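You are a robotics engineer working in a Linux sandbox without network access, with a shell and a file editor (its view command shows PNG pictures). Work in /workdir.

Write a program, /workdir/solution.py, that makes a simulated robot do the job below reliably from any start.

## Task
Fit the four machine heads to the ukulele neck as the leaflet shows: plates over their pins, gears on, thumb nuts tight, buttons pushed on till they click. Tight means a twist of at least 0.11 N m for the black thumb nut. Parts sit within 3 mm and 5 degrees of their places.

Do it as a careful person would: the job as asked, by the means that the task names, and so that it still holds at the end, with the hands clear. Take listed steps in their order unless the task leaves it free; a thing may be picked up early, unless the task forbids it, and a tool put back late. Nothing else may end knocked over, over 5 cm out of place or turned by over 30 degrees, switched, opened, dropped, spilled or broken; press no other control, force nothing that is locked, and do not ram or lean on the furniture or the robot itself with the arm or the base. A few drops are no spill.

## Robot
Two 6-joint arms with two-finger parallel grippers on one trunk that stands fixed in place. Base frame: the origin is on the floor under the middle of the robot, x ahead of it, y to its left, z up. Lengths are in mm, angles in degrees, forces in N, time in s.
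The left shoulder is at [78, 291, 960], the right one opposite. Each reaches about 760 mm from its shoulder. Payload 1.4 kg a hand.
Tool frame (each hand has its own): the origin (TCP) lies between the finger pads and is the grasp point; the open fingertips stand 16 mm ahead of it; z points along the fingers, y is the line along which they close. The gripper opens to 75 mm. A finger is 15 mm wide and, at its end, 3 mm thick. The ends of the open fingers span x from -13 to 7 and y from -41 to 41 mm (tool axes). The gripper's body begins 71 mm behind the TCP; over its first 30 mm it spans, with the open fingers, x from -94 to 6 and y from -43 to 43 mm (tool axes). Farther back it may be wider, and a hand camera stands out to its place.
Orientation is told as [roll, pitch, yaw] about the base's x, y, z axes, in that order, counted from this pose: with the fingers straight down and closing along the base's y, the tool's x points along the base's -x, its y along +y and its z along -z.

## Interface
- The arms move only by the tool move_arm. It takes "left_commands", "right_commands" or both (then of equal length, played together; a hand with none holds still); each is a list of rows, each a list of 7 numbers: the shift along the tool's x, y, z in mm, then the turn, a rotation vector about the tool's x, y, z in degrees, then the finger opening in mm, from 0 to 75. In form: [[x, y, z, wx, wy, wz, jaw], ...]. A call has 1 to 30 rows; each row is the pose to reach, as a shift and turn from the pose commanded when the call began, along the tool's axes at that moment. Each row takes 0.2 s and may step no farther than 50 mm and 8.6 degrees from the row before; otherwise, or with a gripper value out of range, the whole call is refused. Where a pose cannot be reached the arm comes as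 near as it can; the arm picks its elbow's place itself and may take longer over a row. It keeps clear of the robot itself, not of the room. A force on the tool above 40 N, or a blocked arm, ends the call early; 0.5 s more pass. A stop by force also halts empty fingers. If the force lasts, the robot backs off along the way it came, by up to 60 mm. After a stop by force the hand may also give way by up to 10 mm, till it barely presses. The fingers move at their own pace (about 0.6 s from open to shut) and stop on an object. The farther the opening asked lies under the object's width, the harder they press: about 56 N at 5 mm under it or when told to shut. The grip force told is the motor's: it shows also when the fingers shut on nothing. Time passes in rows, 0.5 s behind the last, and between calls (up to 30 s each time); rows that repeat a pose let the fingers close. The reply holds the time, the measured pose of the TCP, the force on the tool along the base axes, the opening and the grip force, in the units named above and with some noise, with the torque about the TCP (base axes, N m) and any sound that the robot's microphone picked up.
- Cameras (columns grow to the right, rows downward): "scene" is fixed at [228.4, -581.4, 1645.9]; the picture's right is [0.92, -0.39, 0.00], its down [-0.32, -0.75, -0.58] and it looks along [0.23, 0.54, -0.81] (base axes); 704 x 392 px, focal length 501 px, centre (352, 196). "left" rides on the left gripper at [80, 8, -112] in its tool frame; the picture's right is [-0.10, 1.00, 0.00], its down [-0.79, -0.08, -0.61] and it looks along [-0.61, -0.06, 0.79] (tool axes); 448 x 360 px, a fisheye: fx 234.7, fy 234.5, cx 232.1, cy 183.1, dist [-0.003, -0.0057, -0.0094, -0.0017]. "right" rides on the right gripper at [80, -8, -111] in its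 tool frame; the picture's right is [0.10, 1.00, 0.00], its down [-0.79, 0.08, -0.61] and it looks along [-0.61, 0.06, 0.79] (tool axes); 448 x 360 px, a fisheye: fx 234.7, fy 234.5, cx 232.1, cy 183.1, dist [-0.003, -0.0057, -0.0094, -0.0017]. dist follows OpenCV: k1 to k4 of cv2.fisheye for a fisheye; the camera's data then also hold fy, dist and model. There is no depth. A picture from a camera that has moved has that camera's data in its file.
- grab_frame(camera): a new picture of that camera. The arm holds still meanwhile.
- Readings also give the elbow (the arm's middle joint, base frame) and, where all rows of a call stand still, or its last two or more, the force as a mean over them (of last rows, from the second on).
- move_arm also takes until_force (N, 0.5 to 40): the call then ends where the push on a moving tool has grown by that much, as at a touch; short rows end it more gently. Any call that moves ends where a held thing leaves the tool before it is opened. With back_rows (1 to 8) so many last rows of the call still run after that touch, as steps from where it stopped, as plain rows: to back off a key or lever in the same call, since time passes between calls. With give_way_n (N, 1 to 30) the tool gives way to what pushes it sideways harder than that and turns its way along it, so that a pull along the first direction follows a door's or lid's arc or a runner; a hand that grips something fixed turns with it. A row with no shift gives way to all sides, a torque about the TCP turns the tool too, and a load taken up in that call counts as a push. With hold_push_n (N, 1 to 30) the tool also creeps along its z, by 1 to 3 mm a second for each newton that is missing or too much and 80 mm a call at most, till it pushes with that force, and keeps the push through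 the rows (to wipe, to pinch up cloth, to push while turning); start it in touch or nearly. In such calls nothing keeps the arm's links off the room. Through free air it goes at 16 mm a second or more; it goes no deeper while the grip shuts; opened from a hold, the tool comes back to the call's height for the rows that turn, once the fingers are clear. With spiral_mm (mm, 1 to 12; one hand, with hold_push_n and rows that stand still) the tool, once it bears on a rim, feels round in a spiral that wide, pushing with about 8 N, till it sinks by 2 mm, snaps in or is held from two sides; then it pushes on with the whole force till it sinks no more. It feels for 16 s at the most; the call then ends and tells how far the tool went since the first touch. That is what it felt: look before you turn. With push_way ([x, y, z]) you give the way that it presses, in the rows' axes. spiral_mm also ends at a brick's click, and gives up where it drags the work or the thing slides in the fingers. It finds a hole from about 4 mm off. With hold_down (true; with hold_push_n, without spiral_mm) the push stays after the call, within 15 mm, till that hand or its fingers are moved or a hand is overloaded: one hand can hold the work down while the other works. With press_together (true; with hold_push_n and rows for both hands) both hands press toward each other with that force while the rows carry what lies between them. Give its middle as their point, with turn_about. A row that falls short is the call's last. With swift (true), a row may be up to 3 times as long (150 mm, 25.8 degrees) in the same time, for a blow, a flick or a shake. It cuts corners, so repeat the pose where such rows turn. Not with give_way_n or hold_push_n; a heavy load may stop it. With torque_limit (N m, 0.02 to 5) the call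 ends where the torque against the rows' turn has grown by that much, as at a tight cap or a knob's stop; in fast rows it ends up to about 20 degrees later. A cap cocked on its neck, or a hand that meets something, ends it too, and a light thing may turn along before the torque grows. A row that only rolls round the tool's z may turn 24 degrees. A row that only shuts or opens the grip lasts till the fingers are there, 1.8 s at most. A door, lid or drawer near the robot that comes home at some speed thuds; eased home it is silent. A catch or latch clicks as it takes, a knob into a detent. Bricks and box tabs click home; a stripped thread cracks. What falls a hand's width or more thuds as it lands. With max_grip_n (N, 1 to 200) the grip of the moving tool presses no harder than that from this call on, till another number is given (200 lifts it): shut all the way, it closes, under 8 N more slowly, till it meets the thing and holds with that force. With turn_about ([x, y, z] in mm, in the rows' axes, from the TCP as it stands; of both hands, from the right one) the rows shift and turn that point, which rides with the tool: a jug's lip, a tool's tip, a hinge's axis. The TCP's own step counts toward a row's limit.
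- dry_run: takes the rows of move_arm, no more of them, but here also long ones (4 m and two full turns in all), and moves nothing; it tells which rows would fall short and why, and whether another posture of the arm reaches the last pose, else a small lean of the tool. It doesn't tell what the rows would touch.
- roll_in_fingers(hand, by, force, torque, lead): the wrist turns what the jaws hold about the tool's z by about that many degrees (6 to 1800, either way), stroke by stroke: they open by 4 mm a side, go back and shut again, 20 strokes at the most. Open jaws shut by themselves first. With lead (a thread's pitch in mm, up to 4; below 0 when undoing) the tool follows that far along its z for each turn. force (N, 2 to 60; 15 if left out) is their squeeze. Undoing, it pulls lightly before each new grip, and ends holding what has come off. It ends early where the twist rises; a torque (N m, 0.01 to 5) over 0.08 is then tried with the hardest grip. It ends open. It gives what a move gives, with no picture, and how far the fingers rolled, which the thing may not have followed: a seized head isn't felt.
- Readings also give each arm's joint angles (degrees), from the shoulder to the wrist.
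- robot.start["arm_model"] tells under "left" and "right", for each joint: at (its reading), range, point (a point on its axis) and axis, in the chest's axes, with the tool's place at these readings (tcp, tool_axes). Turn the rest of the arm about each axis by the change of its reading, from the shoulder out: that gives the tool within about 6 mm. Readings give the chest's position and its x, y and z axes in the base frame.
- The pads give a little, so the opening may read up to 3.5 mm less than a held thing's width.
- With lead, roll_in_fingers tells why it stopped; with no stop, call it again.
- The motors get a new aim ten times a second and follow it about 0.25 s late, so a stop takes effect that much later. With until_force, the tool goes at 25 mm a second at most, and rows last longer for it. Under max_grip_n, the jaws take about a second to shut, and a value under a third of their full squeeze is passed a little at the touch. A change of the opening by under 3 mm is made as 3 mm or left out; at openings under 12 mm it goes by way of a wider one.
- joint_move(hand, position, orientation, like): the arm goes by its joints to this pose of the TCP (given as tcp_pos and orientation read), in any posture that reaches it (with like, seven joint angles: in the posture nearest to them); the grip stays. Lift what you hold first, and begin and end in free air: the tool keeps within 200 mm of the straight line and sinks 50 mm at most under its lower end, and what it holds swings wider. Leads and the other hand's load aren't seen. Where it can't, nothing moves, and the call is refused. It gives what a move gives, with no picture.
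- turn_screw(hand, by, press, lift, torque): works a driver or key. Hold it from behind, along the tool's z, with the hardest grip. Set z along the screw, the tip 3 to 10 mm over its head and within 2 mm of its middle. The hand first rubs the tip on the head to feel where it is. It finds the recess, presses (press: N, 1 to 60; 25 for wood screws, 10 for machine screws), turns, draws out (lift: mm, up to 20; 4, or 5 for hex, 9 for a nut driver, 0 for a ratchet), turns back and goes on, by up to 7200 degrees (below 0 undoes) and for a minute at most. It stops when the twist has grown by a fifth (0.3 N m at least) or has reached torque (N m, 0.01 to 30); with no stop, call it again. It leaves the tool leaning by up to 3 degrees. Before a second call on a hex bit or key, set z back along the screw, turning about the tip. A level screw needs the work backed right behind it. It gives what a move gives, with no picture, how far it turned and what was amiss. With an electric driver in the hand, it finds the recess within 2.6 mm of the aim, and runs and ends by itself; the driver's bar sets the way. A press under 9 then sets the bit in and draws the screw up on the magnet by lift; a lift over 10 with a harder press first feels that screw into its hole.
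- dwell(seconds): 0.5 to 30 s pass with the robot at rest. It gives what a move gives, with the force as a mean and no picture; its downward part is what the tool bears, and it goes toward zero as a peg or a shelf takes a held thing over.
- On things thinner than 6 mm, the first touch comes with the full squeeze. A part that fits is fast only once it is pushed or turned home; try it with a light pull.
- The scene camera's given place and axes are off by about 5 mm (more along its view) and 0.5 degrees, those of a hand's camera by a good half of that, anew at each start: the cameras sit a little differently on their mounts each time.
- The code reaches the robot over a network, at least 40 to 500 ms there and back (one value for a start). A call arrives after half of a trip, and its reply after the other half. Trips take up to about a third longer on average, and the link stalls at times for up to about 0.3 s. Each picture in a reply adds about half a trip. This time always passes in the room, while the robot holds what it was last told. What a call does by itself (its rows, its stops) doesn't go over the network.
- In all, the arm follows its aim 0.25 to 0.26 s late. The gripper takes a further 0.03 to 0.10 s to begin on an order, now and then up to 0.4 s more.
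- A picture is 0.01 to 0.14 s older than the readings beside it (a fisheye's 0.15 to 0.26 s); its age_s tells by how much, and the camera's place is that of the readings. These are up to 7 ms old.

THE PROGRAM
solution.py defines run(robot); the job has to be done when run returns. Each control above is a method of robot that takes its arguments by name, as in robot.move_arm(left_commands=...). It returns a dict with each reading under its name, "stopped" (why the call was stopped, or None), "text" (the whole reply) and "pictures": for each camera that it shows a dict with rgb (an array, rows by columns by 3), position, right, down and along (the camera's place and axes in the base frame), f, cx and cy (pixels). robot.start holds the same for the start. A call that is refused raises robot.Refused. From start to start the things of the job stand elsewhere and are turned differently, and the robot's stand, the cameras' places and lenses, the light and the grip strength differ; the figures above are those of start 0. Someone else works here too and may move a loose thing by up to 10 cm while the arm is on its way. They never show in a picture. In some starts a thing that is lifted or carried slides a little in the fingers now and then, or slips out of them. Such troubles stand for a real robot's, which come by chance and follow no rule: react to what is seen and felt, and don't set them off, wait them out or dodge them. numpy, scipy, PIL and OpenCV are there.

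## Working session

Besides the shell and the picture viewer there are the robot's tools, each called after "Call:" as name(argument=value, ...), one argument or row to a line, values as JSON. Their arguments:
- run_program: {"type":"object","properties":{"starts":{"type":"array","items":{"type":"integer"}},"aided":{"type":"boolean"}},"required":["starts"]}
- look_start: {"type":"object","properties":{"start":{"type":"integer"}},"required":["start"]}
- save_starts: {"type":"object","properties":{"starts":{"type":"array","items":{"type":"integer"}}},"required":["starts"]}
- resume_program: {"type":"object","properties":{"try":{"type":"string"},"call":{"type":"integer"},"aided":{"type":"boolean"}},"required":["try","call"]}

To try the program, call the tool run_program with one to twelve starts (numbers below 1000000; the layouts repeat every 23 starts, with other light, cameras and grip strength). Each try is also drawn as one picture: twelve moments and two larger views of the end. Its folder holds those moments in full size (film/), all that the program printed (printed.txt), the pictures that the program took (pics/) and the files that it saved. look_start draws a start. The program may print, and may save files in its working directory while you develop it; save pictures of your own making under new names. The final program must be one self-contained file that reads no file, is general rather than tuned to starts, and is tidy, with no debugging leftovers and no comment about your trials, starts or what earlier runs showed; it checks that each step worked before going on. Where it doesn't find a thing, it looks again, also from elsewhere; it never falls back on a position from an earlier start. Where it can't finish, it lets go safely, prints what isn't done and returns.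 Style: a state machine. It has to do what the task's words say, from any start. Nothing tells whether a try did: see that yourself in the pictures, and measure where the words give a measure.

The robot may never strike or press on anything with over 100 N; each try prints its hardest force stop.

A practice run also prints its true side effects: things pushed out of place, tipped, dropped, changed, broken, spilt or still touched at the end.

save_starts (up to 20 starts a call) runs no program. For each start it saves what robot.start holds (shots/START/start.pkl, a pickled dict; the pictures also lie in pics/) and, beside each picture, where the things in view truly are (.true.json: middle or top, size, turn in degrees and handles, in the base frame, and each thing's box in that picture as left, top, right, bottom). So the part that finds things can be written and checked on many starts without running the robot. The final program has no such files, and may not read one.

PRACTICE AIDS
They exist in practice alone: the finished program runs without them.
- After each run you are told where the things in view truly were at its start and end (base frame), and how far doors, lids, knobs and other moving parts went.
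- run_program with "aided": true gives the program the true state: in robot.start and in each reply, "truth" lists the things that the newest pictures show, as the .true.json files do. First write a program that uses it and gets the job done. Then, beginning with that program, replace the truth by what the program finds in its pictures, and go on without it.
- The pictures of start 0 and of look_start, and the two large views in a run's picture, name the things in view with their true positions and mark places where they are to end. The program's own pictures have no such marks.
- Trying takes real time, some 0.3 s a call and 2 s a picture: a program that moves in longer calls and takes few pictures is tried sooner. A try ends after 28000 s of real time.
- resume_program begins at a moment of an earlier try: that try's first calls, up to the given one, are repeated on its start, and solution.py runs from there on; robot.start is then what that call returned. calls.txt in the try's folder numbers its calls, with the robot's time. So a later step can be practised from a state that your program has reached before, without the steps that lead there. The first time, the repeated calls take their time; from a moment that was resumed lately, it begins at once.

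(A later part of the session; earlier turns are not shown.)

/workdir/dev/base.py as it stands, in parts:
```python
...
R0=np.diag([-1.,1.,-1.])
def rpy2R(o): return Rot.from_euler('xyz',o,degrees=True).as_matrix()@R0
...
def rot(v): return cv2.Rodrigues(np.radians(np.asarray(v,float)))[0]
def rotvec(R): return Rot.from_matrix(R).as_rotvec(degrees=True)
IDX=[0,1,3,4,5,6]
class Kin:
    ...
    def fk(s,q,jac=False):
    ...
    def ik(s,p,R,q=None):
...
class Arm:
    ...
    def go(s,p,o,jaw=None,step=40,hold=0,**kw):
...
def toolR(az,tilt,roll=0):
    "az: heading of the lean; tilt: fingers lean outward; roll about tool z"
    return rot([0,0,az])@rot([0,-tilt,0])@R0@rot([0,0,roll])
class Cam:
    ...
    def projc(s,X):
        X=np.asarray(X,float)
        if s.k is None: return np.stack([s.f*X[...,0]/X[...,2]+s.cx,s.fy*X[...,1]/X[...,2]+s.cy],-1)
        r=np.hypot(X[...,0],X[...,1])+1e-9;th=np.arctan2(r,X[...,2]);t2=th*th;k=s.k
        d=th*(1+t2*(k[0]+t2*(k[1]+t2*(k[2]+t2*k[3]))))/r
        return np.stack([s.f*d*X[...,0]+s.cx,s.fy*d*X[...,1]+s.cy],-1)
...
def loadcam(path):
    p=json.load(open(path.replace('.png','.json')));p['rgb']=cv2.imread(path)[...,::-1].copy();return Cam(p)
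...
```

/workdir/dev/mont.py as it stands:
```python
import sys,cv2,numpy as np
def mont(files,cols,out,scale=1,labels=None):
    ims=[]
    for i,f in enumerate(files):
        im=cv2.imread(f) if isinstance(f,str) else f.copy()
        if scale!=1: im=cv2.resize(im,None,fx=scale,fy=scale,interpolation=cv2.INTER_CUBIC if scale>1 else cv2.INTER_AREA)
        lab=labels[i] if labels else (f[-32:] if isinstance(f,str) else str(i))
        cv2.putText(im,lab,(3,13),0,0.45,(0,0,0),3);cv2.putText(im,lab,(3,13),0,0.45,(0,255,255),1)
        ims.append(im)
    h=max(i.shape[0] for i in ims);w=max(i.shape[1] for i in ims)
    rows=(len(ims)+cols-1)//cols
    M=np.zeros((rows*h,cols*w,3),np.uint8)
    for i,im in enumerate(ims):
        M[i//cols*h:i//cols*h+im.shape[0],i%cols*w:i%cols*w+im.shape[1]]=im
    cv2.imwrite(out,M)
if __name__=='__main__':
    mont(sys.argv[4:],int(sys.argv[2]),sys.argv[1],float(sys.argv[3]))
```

View /workdir/out/m.png

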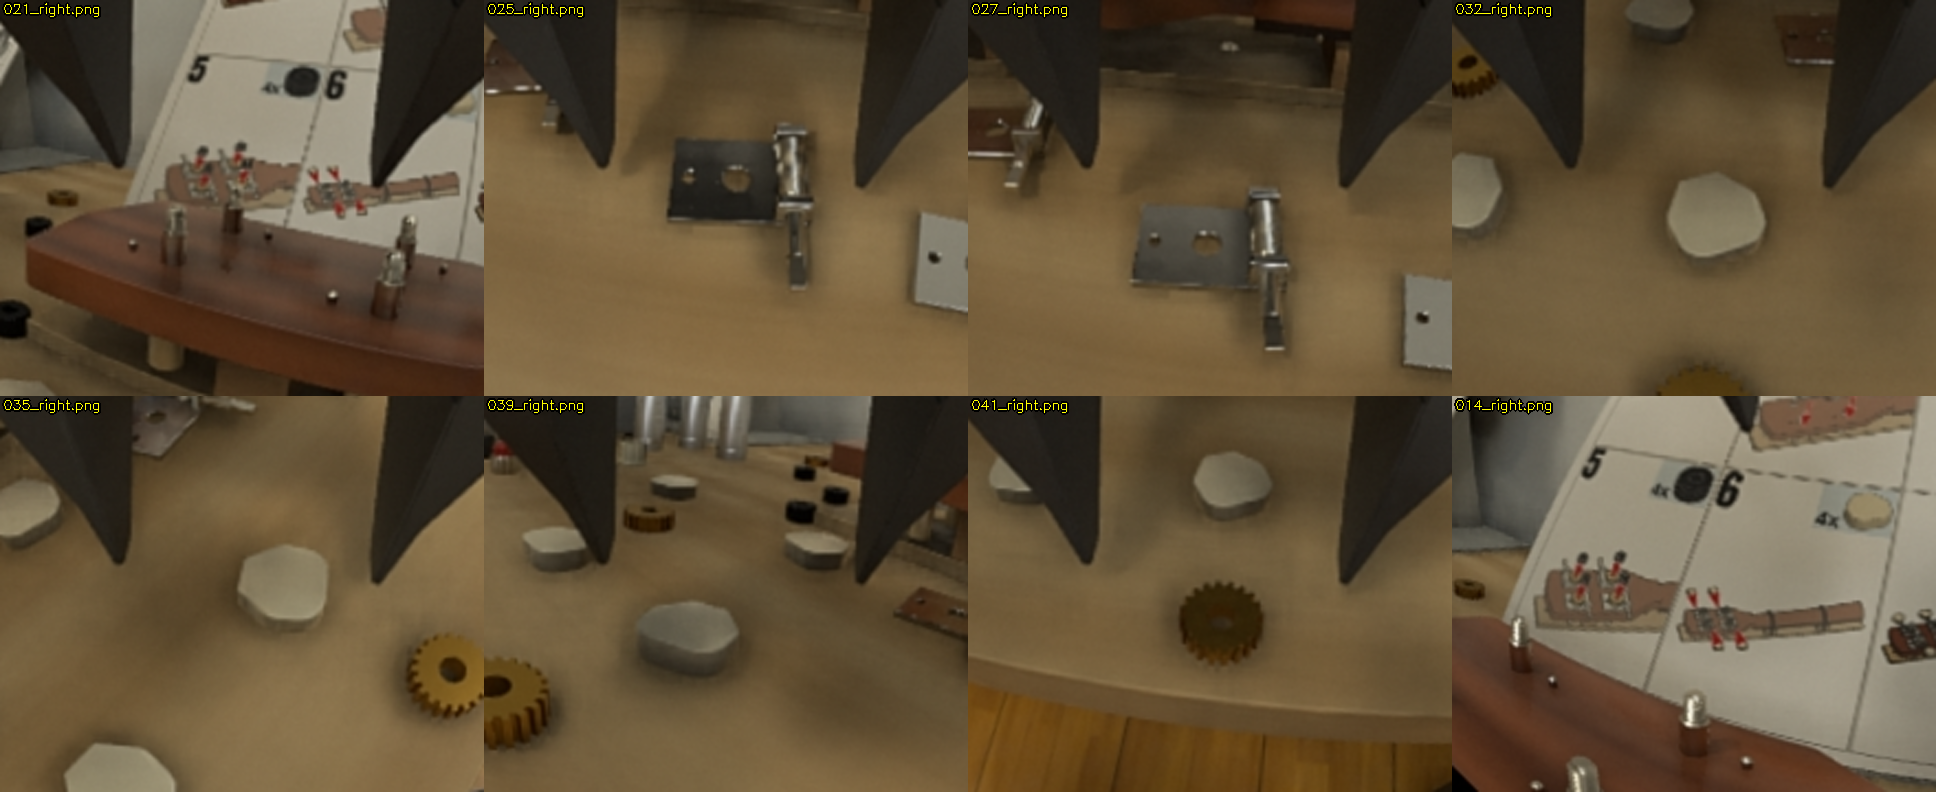

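```bash
cd /workdir; cat > dev/t1.py <<'E'
import sys;sys.path.insert(0,'dev')
from base import *
from scipy.optimize import least_squares
np.set_printoptions(suppress=True,precision=1,linewidth=150)
for s in list(range(23)):
  o=f'{s:2d}'
  for side in ('left','right','scene'):
    c=loadcam(f'shots/{s}/pics/000_{side}.png')
    T=[t for t in json.load(open(f'shots/{s}/pics/000_{side}.true.json'))['things'] if 'box' in t and t['name']!='machine head']
    if len(T)<6: o+=' '*48;continue
    X=np.array([t['centre'] for t in T]);uv=np.array([[(t['box'][0]+t['box'][2])/2,(t['box'][1]+t['box'][3])/2] for t in T])
    def f(x): return np.r_[(c.projc((X-c.t-x[3:])@(rot(x[:3])@c.R))-uv).ravel(),x[3:]/15]
    r=least_squares(f,np.zeros(6),loss='soft_l1')
    o+=f' | {side[0]} '+' '.join(f'{v:5.1f}' for v in r.x)+f' {np.median(abs(r.fun)):.1f} {len(T):2d}'
  print(o)
E
python3 dev/t1.py
```

```text
 0 | l   4.8   2.2   0.6   8.6  -7.3   0.4 0.3 11 | r   0.3  -2.2   1.6  -5.4  -1.5  -2.6 0.2  6 | s  -0.1  -0.0   0.1   0.2  -2.3  -1.7 0.2  8
 1 | l   0.5  -2.6   2.6  -6.2  -0.2  -2.8 0.2 11 | r   0.5  -4.4   1.5  -4.6   1.1  -4.8 0.3 12 | s   0.5   0.1   0.2  -2.4  -0.8  13.4 0.2 12
 2 | l  -4.3  -1.7   1.2 -12.4   1.4  -4.8 0.3 11 | r   1.5   4.3  -1.4   6.0  -0.5   3.8 0.2 10 | s  -0.3  -0.8   0.2  -2.0   6.5  -2.4 0.2 11
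 3 | l   1.4  -1.6   1.4  -4.8   1.6  -3.3 0.3 11 | r  -0.7   3.0  -3.0   6.8  -1.1   4.5 0.2 12 | s  -0.4   0.1  -0.2   8.3  -4.7  -6.0 0.3 12
 4 | l  -0.3  -1.5  -0.6  -3.9  -2.6   0.8 0.2 10 | r   1.0   0.1  -0.4  -3.2  -2.1   1.3 0.1 11 | s   0.2  -0.2   0.6  -2.1   2.1   3.4 0.2  8
 5 | l  -2.1   2.4   0.6   7.1  -0.2   1.1 0.2  9 | r  -1.6  -1.1  -1.1   1.4   6.2  -4.8 0.2 12 | s  -0.1  -0.0  -0.6   2.8  -0.3  -2.1 0.1 11
 6 | l   1.3   1.7  -0.1   4.1   3.7   0.7 0.2 12 | r  -0.2   1.2  -4.7  -0.3   6.9   8.3 0.3 12 | s   0.1  -0.7   0.2  -1.1  -1.6   2.0 0.1 10
 7 | l   0.7  -1.2  -0.9  -1.6   1.5  -3.2 0.2 12 | r   0.7  -1.2   3.9  -2.8  -5.7  -6.8 0.3 12 | s  -0.2   0.5   0.1   1.9   1.3  -5.2 0.2 11
 8 | l  -0.5   0.2  -0.1  -6.1  -2.9   3.0 0.3 12 | r  -2.2   0.1   2.5   2.2  -5.8  -2.4 0.2 12 | s   0.0  -0.7  -0.3  -0.4  -0.2  -2.3 0.1 12
 9 | l   1.3  -1.1  -0.1  -4.9   0.5  -0.5 0.2  9 | r  -2.1   4.0   2.4   5.8  -6.7   8.3 0.3  8 | s  -0.1   0.1  -0.6  -0.4  -1.2  -1.1 0.2 12
10 | l   1.2  -3.1  -0.2  -7.6  -1.9  -4.9 0.2 12 | r   1.7  -1.6  -4.0  -3.4   7.8  -2.1 0.2 12 | s   0.4  -0.1  -0.0   2.5   1.0  -5.8 0.2  9
11 | l   0.4  -0.2  -2.6   0.7   5.8   0.9 0.2 11 | r  -0.8  -1.5  -2.4   1.7   3.7  -3.9 0.2 12 | s  -0.3   0.3  -0.1   0.2  -4.8   7.1 0.2 11
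12 | l   2.3   2.4  -1.3   8.4   4.6   7.8 0.2 12 | r   0.6   1.9   0.9  -0.7  -8.2   1.6 0.2  9 | s  -0.1   0.5  -0.3   0.1  -0.4   0.1 0.2  9
13 | l   1.4  -1.5   0.1  -2.3  -8.4   1.4 0.2 11 | r   0.7   0.4   1.6  -1.5  -9.8  -2.4 0.2 12 | s  -0.4  -0.3  -0.3  -2.9  -1.5  -3.5 0.2 12
14 | l  -2.3  -2.3  -3.1  -8.7  -1.9  -1.7 0.2 10 | r   1.8  -0.1  -3.4   1.0   3.7  -3.9 0.3 10 | s   0.7  -0.6  -0.3   1.9  -0.9   0.0 0.1 12
15 | l  -1.6   0.8   3.3  -1.1   1.0   0.3 0.2 10 | r   0.1   2.7   2.1  11.7 -19.1   2.3 0.3  8 | s  -0.3  -0.0   0.3   2.1  -2.8   4.8 0.2 12
16 | l   0.8  -1.8  -1.6  -3.8  -2.3  -3.3 0.2 11 | r   1.2  -0.5  -0.9   1.4  -5.1  -2.0 0.1 12 | s   0.2   0.5  -0.1   0.5  -5.5   3.0 0.2  9
17 | l  -1.6  -3.0   1.0  -6.7  -4.1  -5.2 0.3 11 | r   1.0  -0.1  -1.3  -2.3   1.4   2.3 0.1 10 | s  -0.6   0.3  -0.1   0.8  -1.0   2.9 0.1 11
18 | l  -0.4   1.1  -1.5   3.7   5.3   2.3 0.2 12 | r   1.4  -0.7  -2.7  -1.6   5.6  -3.9 0.2 10 | s   0.0  -0.7  -0.1   0.4  -0.2  -1.5 0.1  9
19 | l   0.7  -1.8  -1.9  -5.4   0.9  -2.4 0.2 10 | r  -0.3   0.7  -1.2   0.4   2.3   8.0 0.2 11 | s   0.4   0.1  -0.6   7.7  -7.1  -2.0 0.2 11
20 | l   0.5   2.8  -2.5   3.2  -1.7   6.1 0.2  7 | r  -4.3   2.5   2.2   7.5  -1.2   1.3 0.3  7 | s   0.2  -0.2  -0.5  -2.6  -1.9   2.5 0.1 11
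21 | l   2.8   1.5   1.1   4.5   5.5   4.8 0.3 10 | r  -1.6  -1.0  -5.6  -0.6   5.4  -4.1 0.3 11 | s   0.3   0.1   0.2   1.3  -0.4   1.7 0.1 10
22 | l   1.0  -5.7   1.5  -7.6   5.3  -3.6 0.1 12 | r   0.2  -1.2  -1.6  -4.2   4.8  -1.3 0.3 11 | s  -0.5   0.1  -0.2   6.6   0.0   3.9 0.1 12
```

```bash
cd /workdir; cat dev/base.py > solution.py; cat >> solution.py <<'E'
def run(robot):
    R=Arm(robot,'right'); L=Arm(robot,'left')
    log=[]
    def g(a):
        r=robot.grab_frame(camera=a.side); log.append(dict(last={k:v for k,v in a.last.items() if k!='truth'},pic=r['pictures'][a.side],truth=r.get('truth'),side=a.side))
    L.go([230,400,980],[0,0,0])
    rng=np.random.default_rng(1)
    n=0
    while n<36:
        az=rng.uniform(-40,100);tilt=rng.uniform(-10,35)
        look=np.array([rng.uniform(330,450),rng.uniform(-60,120),740])
        Rr=toolR(az,tilt,rng.uniform(-50,50))
        d=Rr@np.array([-.3,0,.95])
        if -d[2]<0.6: continue
        p=look-d*rng.uniform(110,190)/-d[2]
        q,e=R.k.ik(p,Rr,R.q())
        if e>0.5: continue
        ok=True
        for f in np.linspace(0,1,8):
            if R.k.ik(R.cp+(p-R.cp)*f,R.cR@rot(rotvec(R.cR.T@Rr)*f),R.q())[1]>0.5: ok=False
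        if not ok or np.linalg.norm(rotvec(R.cR.T@Rr))>150: continue
        R.go(p,Rr,hold=2); g(R); n+=1
    pickle.dump((robot.start,log),open('log.pkl','wb'))
    R.go([400,-50,850],toolR(30,10,0))
    print('STEP')
    for k in range(3):
        r=robot.dwell(seconds=0.5); print(r['right_tcp_pos'],r['right_joint angles'],r['right_force'])
    for ax in range(3):
        for d in [1]*6+[-1]*9:
            e=np.zeros(3);e[ax]=d
            R.go(R.cp+e,R.cR)
E
```

```text
(no output)
```

Call:
run_program(
  starts=[3,10],
  aided=true,
)

```text
start 3: the program ran to its end; ended at 170 s after 122 calls; force stops 0; side effects: none; picture: runs/006_start3/film.png
truly, at the start (base frame, mm): machine head middle [406.0, -42.0, 746.0], turned -55.0 degrees; brass gear middle [400.0, 129.0, 744.0], turned 0.0 degrees; machine head middle [376.0, -141.0, 746.0], turned -90.0 degrees; brass gear middle [558.0, 210.0, 744.0], turned -89.0 degrees; machine head middle [384.0, -223.0, 746.0], turned -87.0 degrees; brass gear middle [390.0, 210.0, 744.0], turned -102.0 degrees; machine head middle [422.0, -307.0, 746.0], turned -124.0 degrees; brass gear middle [624.0, 241.0, 744.0], turned 13.0 degrees; black thumb nut middle [329.0, 214.0, 745.0], turned 167.0 degrees; tuning button middle [300.0, 161.0, 744.0], turned -77.0 degrees; black thumb nut middle [507.0, 192.0, 745.0], turned 100.0 degrees; tuning button middle [286.0, 101.0, 744.0], turned -103.0 degrees; black thumb nut middle [386.0, 39.0, 745.0], turned -121.0 degrees; tuning button middle [277.0, 16.0, 744.0], turned -83.0 degrees; black thumb nut middle [453.0, -133.0, 745.0], turned -9.0 degrees; tuning button middle [281.0, -68.0, 744.0], turned -82.0 degrees
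truly, at the end (base frame, mm): machine head middle [406.0, -42.0, 746.0], turned -55.0 degrees; brass gear middle [400.0, 129.0, 744.0], turned 0.0 degrees; machine head middle [376.0, -141.0, 746.0], turned -90.0 degrees; brass gear middle [558.0, 210.0, 744.0], turned -89.0 degrees; machine head middle [384.0, -223.0, 746.0], turned -87.0 degrees; brass gear middle [390.0, 210.0, 744.0], turned -102.0 degrees; machine head middle [422.0, -307.0, 746.0], turned -124.0 degrees; brass gear middle [624.0, 241.0, 744.0], turned 13.0 degrees; black thumb nut middle [329.0, 214.0, 745.0], turned 167.0 degrees; tuning button middle [300.0, 161.0, 744.0], turned -77.0 degrees; black thumb nut middle [507.0, 192.0, 745.0], turned 100.0 degrees; tuning button middle [286.0, 101.0, 744.0], turned -103.0 degrees; black thumb nut middle [386.0, 39.0, 745.0], turned -121.0 degrees; tuning button middle [277.0, 16.0, 744.0], turned -83.0 degrees; black thumb nut middle [453.0, -133.0, 745.0], turned -9.0 degrees; tuning button middle [281.0, -68.0, 744.0], turned -82.0 degrees
2]
right cmd [397. -53. 853.] [  0. -10.  30.] got [395.1 -51.7 849.5] [-0.1, -9.6, 30.1] F [0.5, 0.8, -0.3] gap 75.1 t 158.1 None [36.4 37.2 84.2 49.  91.2  6.2] [ 0.4  0.4  0.2 -0.3  0.2  0.2]
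right cmd [397. -53. 854.] [  0. -10.  30.] got [394.6 -51.9 850.6] [-0.1, -9.6, 30.1] F [-0.1, 0.2, 0.1] gap 75.1 t 159.1 None [36.4 37.1 84.2 49.2 91.2  6.2] [ 0.4  0.3  0.4 -0.2  0.2  0.2]
right cmd [397. -53. 855.] [  0. -10.  30.] got [394.8 -51.9 851.1] [-0.1, -9.6, 30.1] F [0.1, 0.7, -0.5] gap 75.1 t 160.0 None [36.3 37.1 84.  49.4 91.2  6.2] [ 0.3  0.4  0.3 -0.2  0.2  0.2]
right cmd [397. -53. 856.] [  0. -10.  30.] got [394.7 -51.8 852.1] [-0.1, -9.5, 30.1] F [-1.0, -0.2, -0.2] gap 75.1 t 161.0 None [36.4 37.1 83.8 49.6 91.2  6.2] [ 0.4  0.5  0.2 -0.2  0.2  0.2]
right cmd [397. -53. 855.] [  0. -10.  30.] got [395.2 -51.8 852.7] [-0.1, -9.7, 30.1] F [0.3, 0.4, 0.3] gap 75.1 t 161.9 None [36.4 37.  83.8 49.6 91.2  6.1] [ 0.4  0.3  0.1 -0.   0.2  0.1]
right cmd [397. -53. 854.] [  0. -10.  30.] got [395.2 -51.9 852.5] [-0.1, -9.7, 30.2] F [0.3, -0.3, -0.3] gap 75.1 t 162.9 None [36.4 37.  83.8 49.6 91.2  6.1] [ 0.4  0.2 -0.   0.1  0.2  0.1]
right cmd [397. -53. 853.] [  0. -10.  30.] got [395.7 -52.1 852.6] [-0.1, -9.7, 30.1] F [-0.2, 1.0, -0.2] gap 75.1 t 163.8 None [36.3 37.  83.8 49.5 91.2  6.1] [ 0.3  0.1 -0.1  0.2  0.2  0.1]
right cmd [397. -53. 852.] [  0. -10.  30.] got [396.1 -51.5 852.4] [-0.1, -9.9, 30.1] F [0.6, 0.8, 0.6] gap 75.1 t 164.8 None [36.3 37.  83.8 49.4 91.2  6.1] [ 0.3  0.1 -0.3  0.3  0.2  0.1]
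right cmd [397. -53. 851.] [  0. -10.  30.] got [396.  -51.7 851.4] [-0.1, -9.9, 30.1] F [-0.1, 0.5, 0.7] gap 75.1 t 165.8 None [36.3 37.  84.1 49.1 91.2  6.1] [ 0.3  0.  -0.1  0.2  0.2  0.1]
right cmd [397. -53. 850.] [  0. -10.  30.] got [395.6 -52.5 850.3] [-0.1, -9.9, 30.1] F [0.5, 0.5, 0.5] gap 75.1 t 166.7 None [36.2 37.  84.4 48.8 91.2  6. ] [ 0.2 -0.1  0.1  0.1  0.2  0. ]
right cmd [397. -53. 849.] [  0. -10.  30.] got [395.5 -52.  850.3] [-0.1, -9.9, 30.2] F [0.5, 0.8, 0.0] gap 75.1 t 167.7 None [36.3 37.  84.4 48.8 91.2  6. ] [ 0.3 -0.1 -0.   0.3  0.2  0. ]
right cmd [397. -53. 848.] [  0. -10.  30.] got [395.4 -52.2 849.3] [-0.1, -9.9, 30.2] F [0.2, -0.5, -0.1] gap 75.1 t 168.6 None [36.3 37.  84.6 48.6 91.2  6. ] [ 0.3 -0.2  0.   0.3  0.2  0. ]
right cmd [397. -53. 847.] [  0. -10.  30.] got [395.7 -52.3 848.4] [-0.1, -10.0, 30.1] F [1.2, 0.3, 0.2] gap 75.1 t 169.6 None [36.3 37.  84.8 48.2 91.2  6. ] [ 0.3 -0.3  0.1  0.1  0.2  0. ]

start 10: the program ran to its end; ended at 148 s after 122 calls; force stops 0; side effects: none; picture: runs/006_start10/film.png
truly, at the start (base frame, mm): machine head middle [381.0, -74.0, 746.0], turned -85.0 degrees; brass gear middle [378.0, 227.0, 744.0], turned 140.0 degrees; machine head middle [419.0, -157.0, 746.0], turned -93.0 degrees; brass gear middle [278.0, 124.0, 744.0], turned 178.0 degrees; machine head middle [337.0, -181.0, 746.0], turned -77.0 degrees; brass gear middle [403.0, -9.0, 744.0], turned 122.0 degrees; machine head middle [386.0, -350.0, 746.0], turned -133.0 degrees; brass gear middle [410.0, 99.0, 744.0], turned 14.0 degrees; black thumb nut middle [455.0, -86.0, 745.0], turned -65.0 degrees; tuning button middle [453.0, 195.0, 744.0], turned -109.0 degrees; black thumb nut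 middle [579.0, 199.0, 745.0], turned -13.0 degrees; tuning button middle [341.0, 144.0, 744.0], turned -112.0 degrees; black thumb nut middle [304.0, 209.0, 745.0], turned 130.0 degrees; tuning button middle [317.0, -68.0, 744.0], turned -66.0 degrees; black thumb nut middle [399.0, 154.0, 745.0], turned -34.0 degrees; tuning button middle [318.0, 7.0, 744.0], turned -59.0 degrees
truly, at the end (base frame, mm): machine head middle [381.0, -74.0, 746.0], turned -85.0 degrees; brass gear middle [378.0, 227.0, 744.0], turned 140.0 degrees; machine head middle [419.0, -157.0, 746.0], turned -93.0 degrees; brass gear middle [278.0, 124.0, 744.0], turned 178.0 degrees; machine head middle [337.0, -181.0, 746.0], turned -77.0 degrees; brass gear middle [403.0, -9.0, 744.0], turned 122.0 degrees; machine head middle [386.0, -350.0, 746.0], turned -133.0 degrees; brass gear middle [410.0, 99.0, 744.0], turned 14.0 degrees; black thumb nut middle [455.0, -86.0, 745.0], turned -65.0 degrees; tuning button middle [453.0, 195.0, 744.0], turned -109.0 degrees; black thumb nut middle [579.0, 199.0, 745.0], turned -13.0 degrees; tuning button middle [341.0, 144.0, 744.0], turned -112.0 degrees; black thumb nut middle [304.0, 209.0, 745.0], turned 130.0 degrees; tuning button middle [317.0, -68.0, 744.0], turned -66.0 degrees; black thumb nut middle [399.0, 154.0, 745.0], turned -34.0 degrees; tuning button middle [318.0, 7.0, 744.0], turned -59.0 degrees
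ght cmd [397. -53. 853.] [  0. -10.  30.] got [395.9 -53.3 849.5] [-0.2, -9.4, 30.0] F [0.4, 0.2, -0.3] gap 74.9 t 138.7 None [36.2 37.4 83.8 49.4 91.2  6.1] [ 0.2  0.6 -0.1  0.1  0.2  0.2]
right cmd [397. -53. 854.] [  0. -10.  30.] got [397.2 -53.1 850.6] [-0.2, -9.5, 30.0] F [0.4, 0.5, -1.2] gap 74.9 t 139.4 None [36.1 37.5 83.6 49.6 91.2  6. ] [ 0.1  0.7 -0.2  0.1  0.2  0.1]
right cmd [397. -53. 855.] [  0. -10.  30.] got [397.  -53.6 851.4] [-0.2, -9.6, 30.0] F [-0.5, 0.8, -0.5] gap 74.9 t 140.2 None [36.1 37.3 83.6 49.6 91.2  5.9] [ 0.1  0.6 -0.  -0.1  0.2 -0. ]
right cmd [397. -53. 856.] [  0. -10.  30.] got [396.3 -53.3 852.4] [-0.3, -9.5, 30.1] F [-1.0, 0.3, -0.5] gap 74.9 t 141.1 None [36.1 37.2 83.5 49.9 91.2  6. ] [ 0.1  0.6 -0.   0.   0.2  0.1]
right cmd [397. -53. 855.] [  0. -10.  30.] got [396.5 -53.5 852.6] [-0.2, -9.5, 30.1] F [0.6, -0.4, -0.5] gap 74.9 t 141.8 None [36.1 37.2 83.5 49.9 91.2  6. ] [ 0.1  0.5 -0.1  0.2  0.2  0.1]
right cmd [397. -53. 854.] [  0. -10.  30.] got [396.7 -53.9 852.5] [-0.3, -9.5, 30.1] F [0.0, 0.8, -0.1] gap 74.9 t 142.7 None [36.  37.2 83.5 49.9 91.2  5.9] [-0.   0.4 -0.3  0.4  0.2 -0. ]
right cmd [397. -53. 853.] [  0. -10.  30.] got [396.8 -53.5 852.4] [-0.2, -9.6, 30.1] F [0.4, 0.4, 0.1] gap 74.9 t 143.5 None [36.1 37.2 83.5 49.8 91.2  5.9] [ 0.1  0.3 -0.4  0.5  0.2 -0. ]
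right cmd [397. -53. 852.] [  0. -10.  30.] got [396.7 -53.8 851.6] [-0.2, -9.6, 30.1] F [-0.4, -0.2, -0.5] gap 74.9 t 144.3 None [36.1 37.2 83.7 49.6 91.2  5.9] [ 0.1  0.3 -0.3  0.5  0.2 -0. ]
right cmd [397. -53. 851.] [  0. -10.  30.] got [397.1 -53.1 851.1] [-0.2, -9.8, 30.1] F [0.4, 0.4, 0.1] gap 74.9 t 145.1 None [36.1 37.2 83.8 49.3 91.2  5.9] [ 0.1  0.2 -0.3  0.4  0.2 -0. ]
right cmd [397. -53. 850.] [  0. -10.  30.] got [397.1 -53.1 851.2] [-0.2, -9.8, 30.1] F [-0.2, 0.7, 0.9] gap 74.9 t 145.9 None [36.1 37.2 83.8 49.3 91.2  5.9] [ 0.1  0.1 -0.5  0.6  0.2 -0. ]
right cmd [397. -53. 849.] [  0. -10.  30.] got [396.5 -53.3 849.6] [-0.2, -9.7, 30.1] F [0.9, -0.2, 0.6] gap 74.9 t 146.7 None [36.1 37.2 84.2 49.  91.2  5.9] [ 0.1  0.1 -0.2  0.5  0.2 -0. ]
right cmd [397. -53. 848.] [  0. -10.  30.] got [395.8 -53.6 847.8] [-0.2, -9.6, 30.1] F [-1.7, -1.6, -0.2] gap 74.9 t 147.4 None [36.1 37.2 84.6 48.6 91.2  5.9] [ 0.1 -0.   0.1  0.2  0.2 -0. ]
right cmd [397. -53. 847.] [  0. -10.  30.] got [395.7 -53.4 847.9] [-0.2, -9.7, 30.1] F [-0.5, 0.8, -0.2] gap 74.9 t 148.3 None [36.1 37.2 84.6 48.6 91.2  5.9] [ 0.1 -0.1 -0.   0.4  0.2 -0. ]
```

```bash
cd /workdir; ls runs/006_start3; cat > dev/t2.py <<'E'
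import sys;sys.path.insert(0,'dev')
from base import *
from scipy.optimize import least_squares
np.set_printoptions(suppress=True,precision=2,linewidth=170)
for run in ('006_start3','006_start10'):
    start,log=pickle.load(open(f'runs/{run}/log.pkl','rb'))
    k=Kin(start,'right')
    D=[]
    for l in log:
        c=Cam(l['pic']);tr=l['truth']
        if isinstance(tr,dict): tr=tr.get('things',tr)
        if not D: print(str(tr)[:300])
        T=[t for t in tr if 'box' in t and t['name']!='machine head' and min(t['box'])>3 and t['box'][2]<444]
        if not T: continue
        X=np.array([t['centre'] for t in T]);uv=np.array([[(t['box'][0]+t['box'][2])/2,(t['box'][1]+t['box'][3])/2] for t in T])
        p=np.array(l['last']['right_tcp_pos']);R=rpy2R(l['last']['right_orientation']);q=np.array(l['last']['right_joint angles'])[IDX]
        D.append((c,X,uv,p,R,q))
    print(run,len(D),np.std([ (R.T@(c.t-p)) for c,X,uv,p,R,q in D],0),np.mean([ (R.T@(c.t-p)) for c,X,uv,p,R,q in D],0))
    def model(x,mode):
        out=[]
        for c,X,uv,p,R,q in D:
            tc=R.T@(c.t-p);Rc=R.T@c.R
            if mode>=1:
                p0,R0_,J,P=k.fk(q,True)
                dq=x[6:12].copy()
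                if mode>=2:
                    dq[1:4]+=x[12:15]*J[2,1:4]/5
                p1,R1=k.fk(q+dq)
                p=p+p1-p0;R=R1@R0_.T@R
            Rt=R@rot(x[:3]);pt=p+R@x[3:6]
            out.append((c.projc((X-pt-Rt@tc)@(Rt@Rc))-uv).ravel())
        return np.r_[np.concatenate(out),x*0.05]
    for mode,n in ((0,6),(1,12),(2,15)):
        r=least_squares(model,np.zeros(n),args=(mode,),loss='soft_l1')
        print(mode,r.x,np.median(abs(r.fun)),np.sqrt(np.mean(np.minimum(r.fun**2,25))))
    for c,X,uv,p,R,q in D:
        if len(X)<7: continue
        tc=R.T@(c.t-p);Rc=R.T@c.R
        def f(x):
            Rt=R@rot(x[:3]);pt=p+R@x[3:6]
            return (c.projc((X-pt-Rt@tc)@(Rt@Rc))-uv).ravel()
        r=least_squares(f,np.zeros(6),loss='soft_l1')
        if run[-1]=='3':print(q,r.x,(R@r.x[:3]),R@r.x[3:],round(np.median(abs(r.fun)),2))
E
python3 dev/t2.py
```

```text
calls.txt
film
film.png
log.pkl
pics
printed.txt
solution.py
[{'name': 'machine head', 'centre': [406.0, -42.0, 746.0], 'size': [44.0, 13.0, 56.0], 'yaw': -55.0, 'tilt': 90, 'foot_top_z': [740.0, 753.0]}, {'name': 'brass gear', 'centre': [400.0, 129.0, 744.0], 'size': [24.0, 23.0, 8.0], 'yaw': 0.0, 'tilt': 0, 'foot_top_z': [740.0, 748.0]}, {'name': 'machine h
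[{'name': 'machine head', 'centre': [406.0, -42.0, 746.0], 'size': [44.0, 13.0, 56.0], 'yaw': -55.0, 'tilt': 90, 'foot_top_z': [740.0, 753.0]}, {'name': 'brass gear', 'centre': [400.0, 129.0, 744.0], 'size': [24.0, 23.0, 8.0], 'yaw': 0.0, 'tilt': 0, 'foot_top_z': [740.0, 748.0]}, {'name': 'machine h
[{'name': 'machine head', 'centre': [406.0, -42.0, 746.0], 'size': [44.0, 13.0, 56.0], 'yaw': -55.0, 'tilt': 90, 'foot_top_z': [740.0, 753.0]}, {'name': 'brass gear', 'centre': [400.0, 129.0, 744.0], 'size': [24.0, 23.0, 8.0], 'yaw': 0.0, 'tilt': 0, 'foot_top_z': [740.0, 748.0]}, {'name': 'machine h
[{'name': 'machine head', 'centre': [406.0, -42.0, 746.0], 'size': [44.0, 13.0, 56.0], 'yaw': -55.0, 'tilt': 90, 'foot_top_z': [740.0, 753.0]}, {'name': 'brass gear', 'centre': [400.0, 129.0, 744.0], 'size': [24.0, 23.0, 8.0], 'yaw': 0.0, 'tilt': 0, 'foot_top_z': [740.0, 748.0]}, {'name': 'machine h
[{'name': 'machine head', 'centre': [406.0, -42.0, 746.0], 'size': [44.0, 13.0, 56.0], 'yaw': -55.0, 'tilt': 90, 'foot_top_z': [740.0, 753.0]}, {'name': 'brass gear', 'centre': [400.0, 129.0, 744.0], 'size': [24.0, 23.0, 8.0], 'yaw': 0.0, 'tilt': 0, 'foot_top_z': [740.0, 748.0]}, {'name': 'machine h
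[{'name': 'machine head', 'centre': [406.0, -42.0, 746.0], 'size': [44.0, 13.0, 56.0], 'yaw': -55.0, 'tilt': 90, 'foot_top_z': [740.0, 753.0]}, {'name': 'brass gear', 'centre': [400.0, 129.0, 744.0], 'size': [24.0, 23.0, 8.0], 'yaw': 0.0, 'tilt': 0, 'foot_top_z': [740.0, 748.0]}, {'name': 'machine h
[{'name': 'machine head', 'centre': [406.0, -42.0, 746.0], 'size': [44.0, 13.0, 56.0], 'yaw': -55.0, 'tilt': 90, 'foot_top_z': [740.0, 753.0]}, {'name': 'brass gear', 'centre': [400.0, 129.0, 744.0], 'size': [24.0, 23.0, 8.0], 'yaw': 0.0, 'tilt': 0, 'foot_top_z': [740.0, 748.0]}, {'name': 'machine h
[{'name': 'machine head', 'centre': [406.0, -42.0, 746.0], 'size': [44.0, 13.0, 56.0], 'yaw': -55.0, 'tilt': 90, 'foot_top_z': [740.0, 753.0]}, {'name': 'brass gear', 'centre': [400.0, 129.0, 744.0], 'size': [24.0, 23.0, 8.0], 'yaw': 0.0, 'tilt': 0, 'foot_top_z': [740.0, 748.0]}, {'name': 'machine h
[{'name': 'machine head', 'centre': [406.0, -42.0, 746.0], 'size': [44.0, 13.0, 56.0], 'yaw': -55.0, 'tilt': 90, 'foot_top_z': [740.0, 753.0]}, {'name': 'brass gear', 'centre': [400.0, 129.0, 744.0], 'size': [24.0, 23.0, 8.0], 'yaw': 0.0, 'tilt': 0, 'foot_top_z': [740.0, 748.0]}, {'name': 'machine h
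[{'name': 'machine head', 'centre': [406.0, -42.0, 746.0], 'size': [44.0, 13.0, 56.0], 'yaw': -55.0, 'tilt': 90, 'foot_top_z': [740.0, 753.0]}, {'name': 'brass gear', 'centre': [400.0, 129.0, 744.0], 'size': [24.0, 23.0, 8.0], 'yaw': 0.0, 'tilt': 0, 'foot_top_z': [740.0, 748.0]}, {'name': 'machine h
[{'name': 'machine head', 'centre': [406.0, -42.0, 746.0], 'size': [44.0, 13.0, 56.0], 'yaw': -55.0, 'tilt': 90, 'foot_top_z': [740.0, 753.0]}, {'name': 'brass gear', 'centre': [400.0, 129.0, 744.0], 'size': [24.0, 23.0, 8.0], 'yaw': 0.0, 'tilt': 0, 'foot_top_z': [740.0, 748.0]}, {'name': 'machine h
[{'name': 'machine head', 'centre': [406.0, -42.0, 746.0], 'size': [44.0, 13.0, 56.0], 'yaw': -55.0, 'tilt': 90, 'foot_top_z': [740.0, 753.0]}, {'name': 'brass gear', 'centre': [400.0, 129.0, 744.0], 'size': [24.0, 23.0, 8.0], 'yaw': 0.0, 'tilt': 0, 'foot_top_z': [740.0, 748.0]}, {'name': 'machine h
[{'name': 'machine head', 'centre': [406.0, -42.0, 746.0], 'size': [44.0, 13.0, 56.0], 'yaw': -55.0, 'tilt': 90, 'foot_top_z': [740.0, 753.0]}, {'name': 'brass gear', 'centre': [400.0, 129.0, 744.0], 'size': [24.0, 23.0, 8.0], 'yaw': 0.0, 'tilt': 0, 'foot_top_z': [740.0, 748.0]}, {'name': 'machine h
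[{'name': 'machine head', 'centre': [406.0, -42.0, 746.0], 'size': [44.0, 13.0, 56.0], 'yaw': -55.0, 'tilt': 90, 'foot_top_z': [740.0, 753.0]}, {'name': 'brass gear', 'centre': [400.0, 129.0, 744.0], 'size': [24.0, 23.0, 8.0], 'yaw': 0.0, 'tilt': 0, 'foot_top_z': [740.0, 748.0]}, {'name': 'machine h
[{'name': 'machine head', 'centre': [406.0, -42.0, 746.0], 'size': [44.0, 13.0, 56.0], 'yaw': -55.0, 'tilt': 90, 'foot_top_z': [740.0, 753.0]}, {'name': 'brass gear', 'centre': [400.0, 129.0, 744.0], 'size': [24.0, 23.0, 8.0], 'yaw': 0.0, 'tilt': 0, 'foot_top_z': [740.0, 748.0]}, {'name': 'machine h
[{'name': 'machine head', 'centre': [406.0, -42.0, 746.0], 'size': [44.0, 13.0, 56.0], 'yaw': -55.0, 'tilt': 90, 'foot_top_z': [740.0, 753.0]}, {'name': 'brass gear', 'centre': [400.0, 129.0, 744.0], 'size': [24.0, 23.0, 8.0], 'yaw': 0.0, 'tilt': 0, 'foot_top_z': [740.0, 748.0]}, {'name': 'machine h
[{'name': 'machine head', 'centre': [406.0, -42.0, 746.0], 'size': [44.0, 13.0, 56.0], 'yaw': -55.0, 'tilt': 90, 'foot_top_z': [740.0, 753.0]}, {'name': 'brass gear', 'centre': [400.0, 129.0, 744.0], 'size': [24.0, 23.0, 8.0], 'yaw': 0.0, 'tilt': 0, 'foot_top_z': [740.0, 748.0]}, {'name': 'machine h
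[{'name': 'machine head', 'centre': [406.0, -42.0, 746.0], 'size': [44.0, 13.0, 56.0], 'yaw': -55.0, 'tilt': 90, 'foot_top_z': [740.0, 753.0]}, {'name': 'brass gear', 'centre': [400.0, 129.0, 744.0], 'size': [24.0, 23.0, 8.0], 'yaw': 0.0, 'tilt': 0, 'foot_top_z': [740.0, 748.0]}, {'name': 'machine h
[{'name': 'machine head', 'centre': [406.0, -42.0, 746.0], 'size': [44.0, 13.0, 56.0], 'yaw': -55.0, 'tilt': 90, 'foot_top_z': [740.0, 753.0]}, {'name': 'brass gear', 'centre': [400.0, 129.0, 744.0], 'size': [24.0, 23.0, 8.0], 'yaw': 0.0, 'tilt': 0, 'foot_top_z': [740.0, 748.0]}, {'name': 'machine h
[{'name': 'machine head', 'centre': [406.0, -42.0, 746.0], 'size': [44.0, 13.0, 56.0], 'yaw': -55.0, 'tilt': 90, 'foot_top_z': [740.0, 753.0]}, {'name': 'brass gear', 'centre': [400.0, 129.0, 744.0], 'size': [24.0, 23.0, 8.0], 'yaw': 0.0, 'tilt': 0, 'foot_top_z': [740.0, 748.0]}, {'name': 'machine h
[{'name': 'machine head', 'centre': [406.0, -42.0, 746.0], 'size': [44.0, 13.0, 56.0], 'yaw': -55.0, 'tilt': 90, 'foot_top_z': [740.0, 753.0]}, {'name': 'brass gear', 'centre': [400.0, 129.0, 744.0], 'size': [24.0, 23.0, 8.0], 'yaw': 0.0, 'tilt': 0, 'foot_top_z': [740.0, 748.0]}, {'name': 'machine h
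[{'name': 'machine head', 'centre': [406.0, -42.0, 746.0], 'size': [44.0, 13.0, 56.0], 'yaw': -55.0, 'tilt': 90, 'foot_top_z': [740.0, 753.0]}, {'name': 'brass gear', 'centre': [400.0, 129.0, 744.0], 'size': [24.0, 23.0, 8.0], 'yaw': 0.0, 'tilt': 0, 'foot_top_z': [740.0, 748.0]}, {'name': 'machine h
[{'name': 'machine head', 'centre': [406.0, -42.0, 746.0], 'size': [44.0, 13.0, 56.0], 'yaw': -55.0, 'tilt': 90, 'foot_top_z': [740.0, 753.0]}, {'name': 'brass gear', 'centre': [400.0, 129.0, 744.0], 'size': [24.0, 23.0, 8.0], 'yaw': 0.0, 'tilt': 0, 'foot_top_z': [740.0, 748.0]}, {'name': 'machine h
[{'name': 'machine head', 'centre': [406.0, -42.0, 746.0], 'size': [44.0, 13.0, 56.0], 'yaw': -55.0, 'tilt': 90, 'foot_top_z': [740.0, 753.0]}, {'name': 'brass gear', 'centre': [400.0, 129.0, 744.0], 'size': [24.0, 23.0, 8.0], 'yaw': 0.0, 'tilt': 0, 'foot_top_z': [740.0, 748.0]}, {'name': 'machine h
[{'name': 'machine head', 'centre': [406.0, -42.0, 746.0], 'size': [44.0, 13.0, 56.0], 'yaw': -55.0, 'tilt': 90, 'foot_top_z': [740.0, 753.0]}, {'name': 'brass gear', 'centre': [400.0, 129.0, 744.0], 'size': [24.0, 23.0, 8.0], 'yaw': 0.0, 'tilt': 0, 'foot_top_z': [740.0, 748.0]}, {'name': 'machine h
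[{'name': 'machine head', 'centre': [406.0, -42.0, 746.0], 'size': [44.0, 13.0, 56.0], 'yaw': -55.0, 'tilt': 90, 'foot_top_z': [740.0, 753.0]}, {'name': 'brass gear', 'centre': [400.0, 129.0, 744.0], 'size': [24.0, 23.0, 8.0], 'yaw': 0.0, 'tilt': 0, 'foot_top_z': [740.0, 748.0]}, {'name': 'machine h
[{'name': 'machine head', 'centre': [406.0, -42.0, 746.0], 'size': [44.0, 13.0, 56.0], 'yaw': -55.0, 'tilt': 90, 'foot_top_z': [740.0, 753.0]}, {'name': 'brass gear', 'centre': [400.0, 129.0, 744.0], 'size': [24.0, 23.0, 8.0], 'yaw': 0.0, 'tilt': 0, 'foot_top_z': [740.0, 748.0]}, {'name': 'machine h
[{'name': 'machine head', 'centre': [406.0, -42.0, 746.0], 'size': [44.0, 13.0, 56.0], 'yaw': -55.0, 'tilt': 90, 'foot_top_z': [740.0, 753.0]}, {'name': 'brass gear', 'centre': [400.0, 129.0, 744.0], 'size': [24.0, 23.0, 8.0], 'yaw': 0.0, 'tilt': 0, 'foot_top_z': [740.0, 748.0]}, {'name': 'machine h
[{'name': 'machine head', 'centre': [406.0, -42.0, 746.0], 'size': [44.0, 13.0, 56.0], 'yaw': -55.0, 'tilt': 90, 'foot_top_z': [740.0, 753.0]}, {'name': 'brass gear', 'centre': [400.0, 129.0, 744.0], 'size': [24.0, 23.0, 8.0], 'yaw': 0.0, 'tilt': 0, 'foot_top_z': [740.0, 748.0]}, {'name': 'machine h
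[{'name': 'machine head', 'centre': [406.0, -42.0, 746.0], 'size': [44.0, 13.0, 56.0], 'yaw': -55.0, 'tilt': 90, 'foot_top_z': [740.0, 753.0]}, {'name': 'brass gear', 'centre': [400.0, 129.0, 744.0], 'size': [24.0, 23.0, 8.0], 'yaw': 0.0, 'tilt': 0, 'foot_top_z': [740.0, 748.0]}, {'name': 'machine h
[{'name': 'machine head', 'centre': [406.0, -42.0, 746.0], 'size': [44.0, 13.0, 56.0], 'yaw': -55.0, 'tilt': 90, 'foot_top_z': [740.0, 753.0]}, {'name': 'brass gear', 'centre': [400.0, 129.0, 744.0], 'size': [24.0, 23.0, 8.0], 'yaw': 0.0, 'tilt': 0, 'foot_top_z': [740.0, 748.0]}, {'name': 'machine h
[{'name': 'machine head', 'centre': [406.0, -42.0, 746.0], 'size': [44.0, 13.0, 56.0], 'yaw': -55.0, 'tilt': 90, 'foot_top_z': [740.0, 753.0]}, {'name': 'brass gear', 'centre': [400.0, 129.0, 744.0], 'size': [24.0, 23.0, 8.0], 'yaw': 0.0, 'tilt': 0, 'foot_top_z': [740.0, 748.0]}, {'name': 'machine h
[{'name': 'machine head', 'centre': [406.0, -42.0, 746.0], 'size': [44.0, 13.0, 56.0], 'yaw': -55.0, 'tilt': 90, 'foot_top_z': [740.0, 753.0]}, {'name': 'brass gear', 'centre': [400.0, 129.0, 744.0], 'size': [24.0, 23.0, 8.0], 'yaw': 0.0, 'tilt': 0, 'foot_top_z': [740.0, 748.0]}, {'name': 'machine h
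[{'name': 'machine head', 'centre': [406.0, -42.0, 746.0], 'size': [44.0, 13.0, 56.0], 'yaw': -55.0, 'tilt': 90, 'foot_top_z': [740.0, 753.0]}, {'name': 'brass gear', 'centre': [400.0, 129.0, 744.0], 'size': [24.0, 23.0, 8.0], 'yaw': 0.0, 'tilt': 0, 'foot_top_z': [740.0, 748.0]}, {'name': 'machine h
[{'name': 'machine head', 'centre': [406.0, -42.0, 746.0], 'size': [44.0, 13.0, 56.0], 'yaw': -55.0, 'tilt': 90, 'foot_top_z': [740.0, 753.0]}, {'name': 'brass gear', 'centre': [400.0, 129.0, 744.0], 'size': [24.0, 23.0, 8.0], 'yaw': 0.0, 'tilt': 0, 'foot_top_z': [740.0, 748.0]}, {'name': 'machine h
[{'name': 'machine head', 'centre': [406.0, -42.0, 746.0], 'size': [44.0, 13.0, 56.0], 'yaw': -55.0, 'tilt': 90, 'foot_top_z': [740.0, 753.0]}, {'name': 'brass gear', 'centre': [400.0, 129.0, 744.0], 'size': [24.0, 23.0, 8.0], 'yaw': 0.0, 'tilt': 0, 'foot_top_z': [740.0, 748.0]}, {'name': 'machine h
006_start3 0 nan nan
numpy/_core/_methods.py:222: RuntimeWarning: Degrees of freedom <= 0 for slice
  ret = _var(a, axis=axis, dtype=dtype, out=out, ddof=ddof,
numpy/_core/_methods.py:180: RuntimeWarning: invalid value encountered in divide
  arrmean = um.true_divide(arrmean, div, out=arrmean,
numpy/_core/_methods.py:214: RuntimeWarning: invalid value encountered in scalar divide
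  ret = ret.dtype.type(ret / rcount)
numpy/_core/fromnumeric.py:3860: RuntimeWarning: Mean of empty slice.
  return _methods._mean(a, axis=axis, dtype=dtype,
numpy/_core/_methods.py:144: RuntimeWarning: invalid value encountered in scalar divide
  ret = ret.dtype.type(ret / rcount)
Traceback (most recent call last):
  File "/workdir/dev/t2.py", line 34, in <module>
    r=least_squares(model,np.zeros(n),args=(mode,),loss='soft_l1')
  File "/workdir/dev/t2.py", line 32, in model
    return np.r_[np.concatenate(out),x*0.05]
                 ~~~~~~~~~~~~~~^^^^^
ValueError: need at least one array to concatenate
```

```bash
cd /workdir; cat > dev/t2.py <<'E'
import sys;sys.path.insert(0,'dev')
from base import *
from mont import mont
from scipy.optimize import least_squares
np.set_printoptions(suppress=True,precision=2,linewidth=170)
def blobs(rgb):
    f=cv2.GaussianBlur(rgb.astype(np.float32),(0,0),0.7)+4
    bg=cv2.medianBlur(rgb,61).astype(np.float32)+4
    l=np.log(f/bg)
    out={}
    for n,m in (('black thumb nut',l[...,0]<-0.8),('tuning button',(l[...,2]-l[...,0]>0.2)&(l[...,0]>-0.7)),('brass gear',(l[...,2]-l[...,0]<-0.3)&(l[...,1]-l[...,0]>-0.2))):
        m=cv2.morphologyEx(m.astype(np.uint8),cv2.MORPH_CLOSE,np.ones((3,3)))
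        cs,_=cv2.findContours(m,cv2.RETR_EXTERNAL,cv2.CHAIN_APPROX_NONE)
        o=[]
        for c in cs:
            a=cv2.contourArea(c);h=cv2.convexHull(c)
            if a>30 and a/cv2.contourArea(h)>0.85:
                M=cv2.moments(h);o.append((M['m10']/M['m00'],M['m01']/M['m00'],M['m00']))
        out[n]=np.array(o).reshape(-1,3)
    return out
for run,w0 in (('006_start3',[-.7,3,-3]),('006_start10',[1.7,-1.6,-4])):
    start,log=pickle.load(open(f'runs/{run}/log.pkl','rb'))
    k=Kin(start,'right')
    TT={(t['name'],tuple(t['centre'])) for l in log for t in l['truth'] if t['name'] in ('black thumb nut','tuning button','brass gear')}
    V=[]
    for l in log:
        c=Cam(l['pic'])
        p=np.array(l['last']['right_tcp_pos']);R=rpy2R(l['last']['right_orientation']);q=np.array(l['last']['right_joint angles'])[IDX]
        V.append((c,blobs(c.rgb),p,R,q,k.fk(q,True)))
    def pose(x,v):
        c,B,p,R,q,(p0,R0_,J,P)=v
        tc=R.T@(c.t-p);Rc=R.T@c.R
        dq=x[6:12].copy();dq[1:4]+=x[12:15]*J[2,1:4]/5
        p=p+J[:3]@dq;R=rot(J[3:]@dq)@R
        Rt=R@rot(x[:3]);pt=p+R@x[3:6]
        return pt+Rt@tc,Rt@Rc
    x=np.zeros(15);x[:3]=R0@w0
    for gate,n in ((20,6),(10,15),(6,15),(5,6),(5,12),(5,15)):
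        if gate>5 or n==6:
          D=[]
          for v in V:
            t,R=pose(x,v);X=[];U=[]
            for nm,P in TT:
                uv=v[0].projc((np.array(P)-t)@R);b=v[1][nm];dist=np.linalg.norm(P-t)
                if not len(b) or dist>330:continue
                d=np.linalg.norm(b[:,:2]-uv,axis=1);i=d.argmin()
                ex=np.pi*({'bl':9,'tu':13,'br':12}[nm[:2]]*235/dist)**2
                if d[i]<gate and .7<b[i,2]/ex<1.5: X.append(P);U.append(b[i,:2])
            if X:D.append((v,np.array(X),np.array(U)))
        def model(y):
            xx=np.r_[y,np.zeros(15-n)];out=[]
            for v,X,U in D:
                t,R=pose(xx,v);out.append((v[0].projc((X-t)@R)-U).ravel())
            return np.r_[np.concatenate(out),y*0.1]
        r=least_squares(model,x[:n],loss='soft_l1');x=np.r_[r.x,np.zeros(15-n)]
        print(n,len(r.fun)//2,r.x,np.median(abs(r.fun)).round(2),np.sqrt(np.mean(np.minimum(r.fun**2,25))).round(2))
    res=[]
    for v,X,U in D:
        if len(X)<5:continue
        t,R=pose(x,v);p=v[2]
        def f(y): return (v[0].projc((X-p-y[3:]-rot(y[:3])@(t-p))@(rot(y[:3])@R))-U).ravel()
        r=least_squares(f,np.zeros(6),loss='soft_l1');res.append(np.r_[r.x,np.median(abs(r.fun))])
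    print(len(res),np.std(res,0),np.mean(res,0))
E
python3 dev/t2.py 2>&1 | tail -20
```

```text
6 101 [ 2.01  0.05  3.89 13.6  -0.41 -3.16] 6.57 4.22
15 36 [ 0.79 -0.31 -0.73 -3.37 -1.59  4.02 -2.26 -0.76 -0.19  3.05 -1.85  1.32 -0.59 -0.11 -2.89] 0.42 1.06
15 134 [  0.11  -0.32  26.91 -11.    17.4    0.11  -2.52   1.85  -0.28   3.13  -2.09 -26.44   0.34   0.87  -4.13] 0.97 1.39
6 139 [ 3.91 -2.41  4.53 12.33 -5.45  6.07] 6.68 4.25
12 142 [  0.03  -0.18  23.9  -10.55  15.27  -2.65  -2.7    0.58   1.06   1.35  -2.3  -23.75] 1.07 1.61
15 143 [  0.01  -0.4   31.66 -13.89  19.66   0.21  -2.56   1.78  -0.15   3.02  -2.19 -31.24   0.31   0.96  -4.15] 0.89 1.39
13 [0.56 0.74 0.36 2.43 2.24 1.4  0.08] [ 0.04 -1.16  0.25 -2.6  -0.81 -0.68  0.24]
6 153 [-2.95  1.01  2.98 -4.77  0.46 -5.08] 2.97 3.39
15 134 [-0.16 -0.03 -0.55  0.09  0.22 -5.75  0.2  -1.28 -0.02 -2.8  -0.48  4.52 -0.73 -1.89  3.41] 0.64 0.95
15 158 [-0.15 -0.22  0.25  0.66  0.82 -5.07  0.2  -1.47  0.42 -2.75 -0.46  3.72 -0.85 -1.33  2.6 ] 0.64 1.01
6 154 [-2.67  0.87  2.97 -4.37  1.23 -5.63] 2.87 3.36
12 157 [-0.27 -0.5  -0.83  1.53 -0.48 -4.46  0.24  0.6  -0.06 -1.5  -0.42  4.89] 0.7 1.08
15 158 [-0.15 -0.22  0.26  0.66  0.82 -5.07  0.2  -1.47  0.42 -2.75 -0.46  3.72 -0.85 -1.33  2.6 ] 0.64 1.01
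13 [0.52 0.7  0.23 1.81 2.04 0.92 0.11] [ 0.93 -1.18 -0.11 -2.96 -2.51 -0.92  0.22]
```

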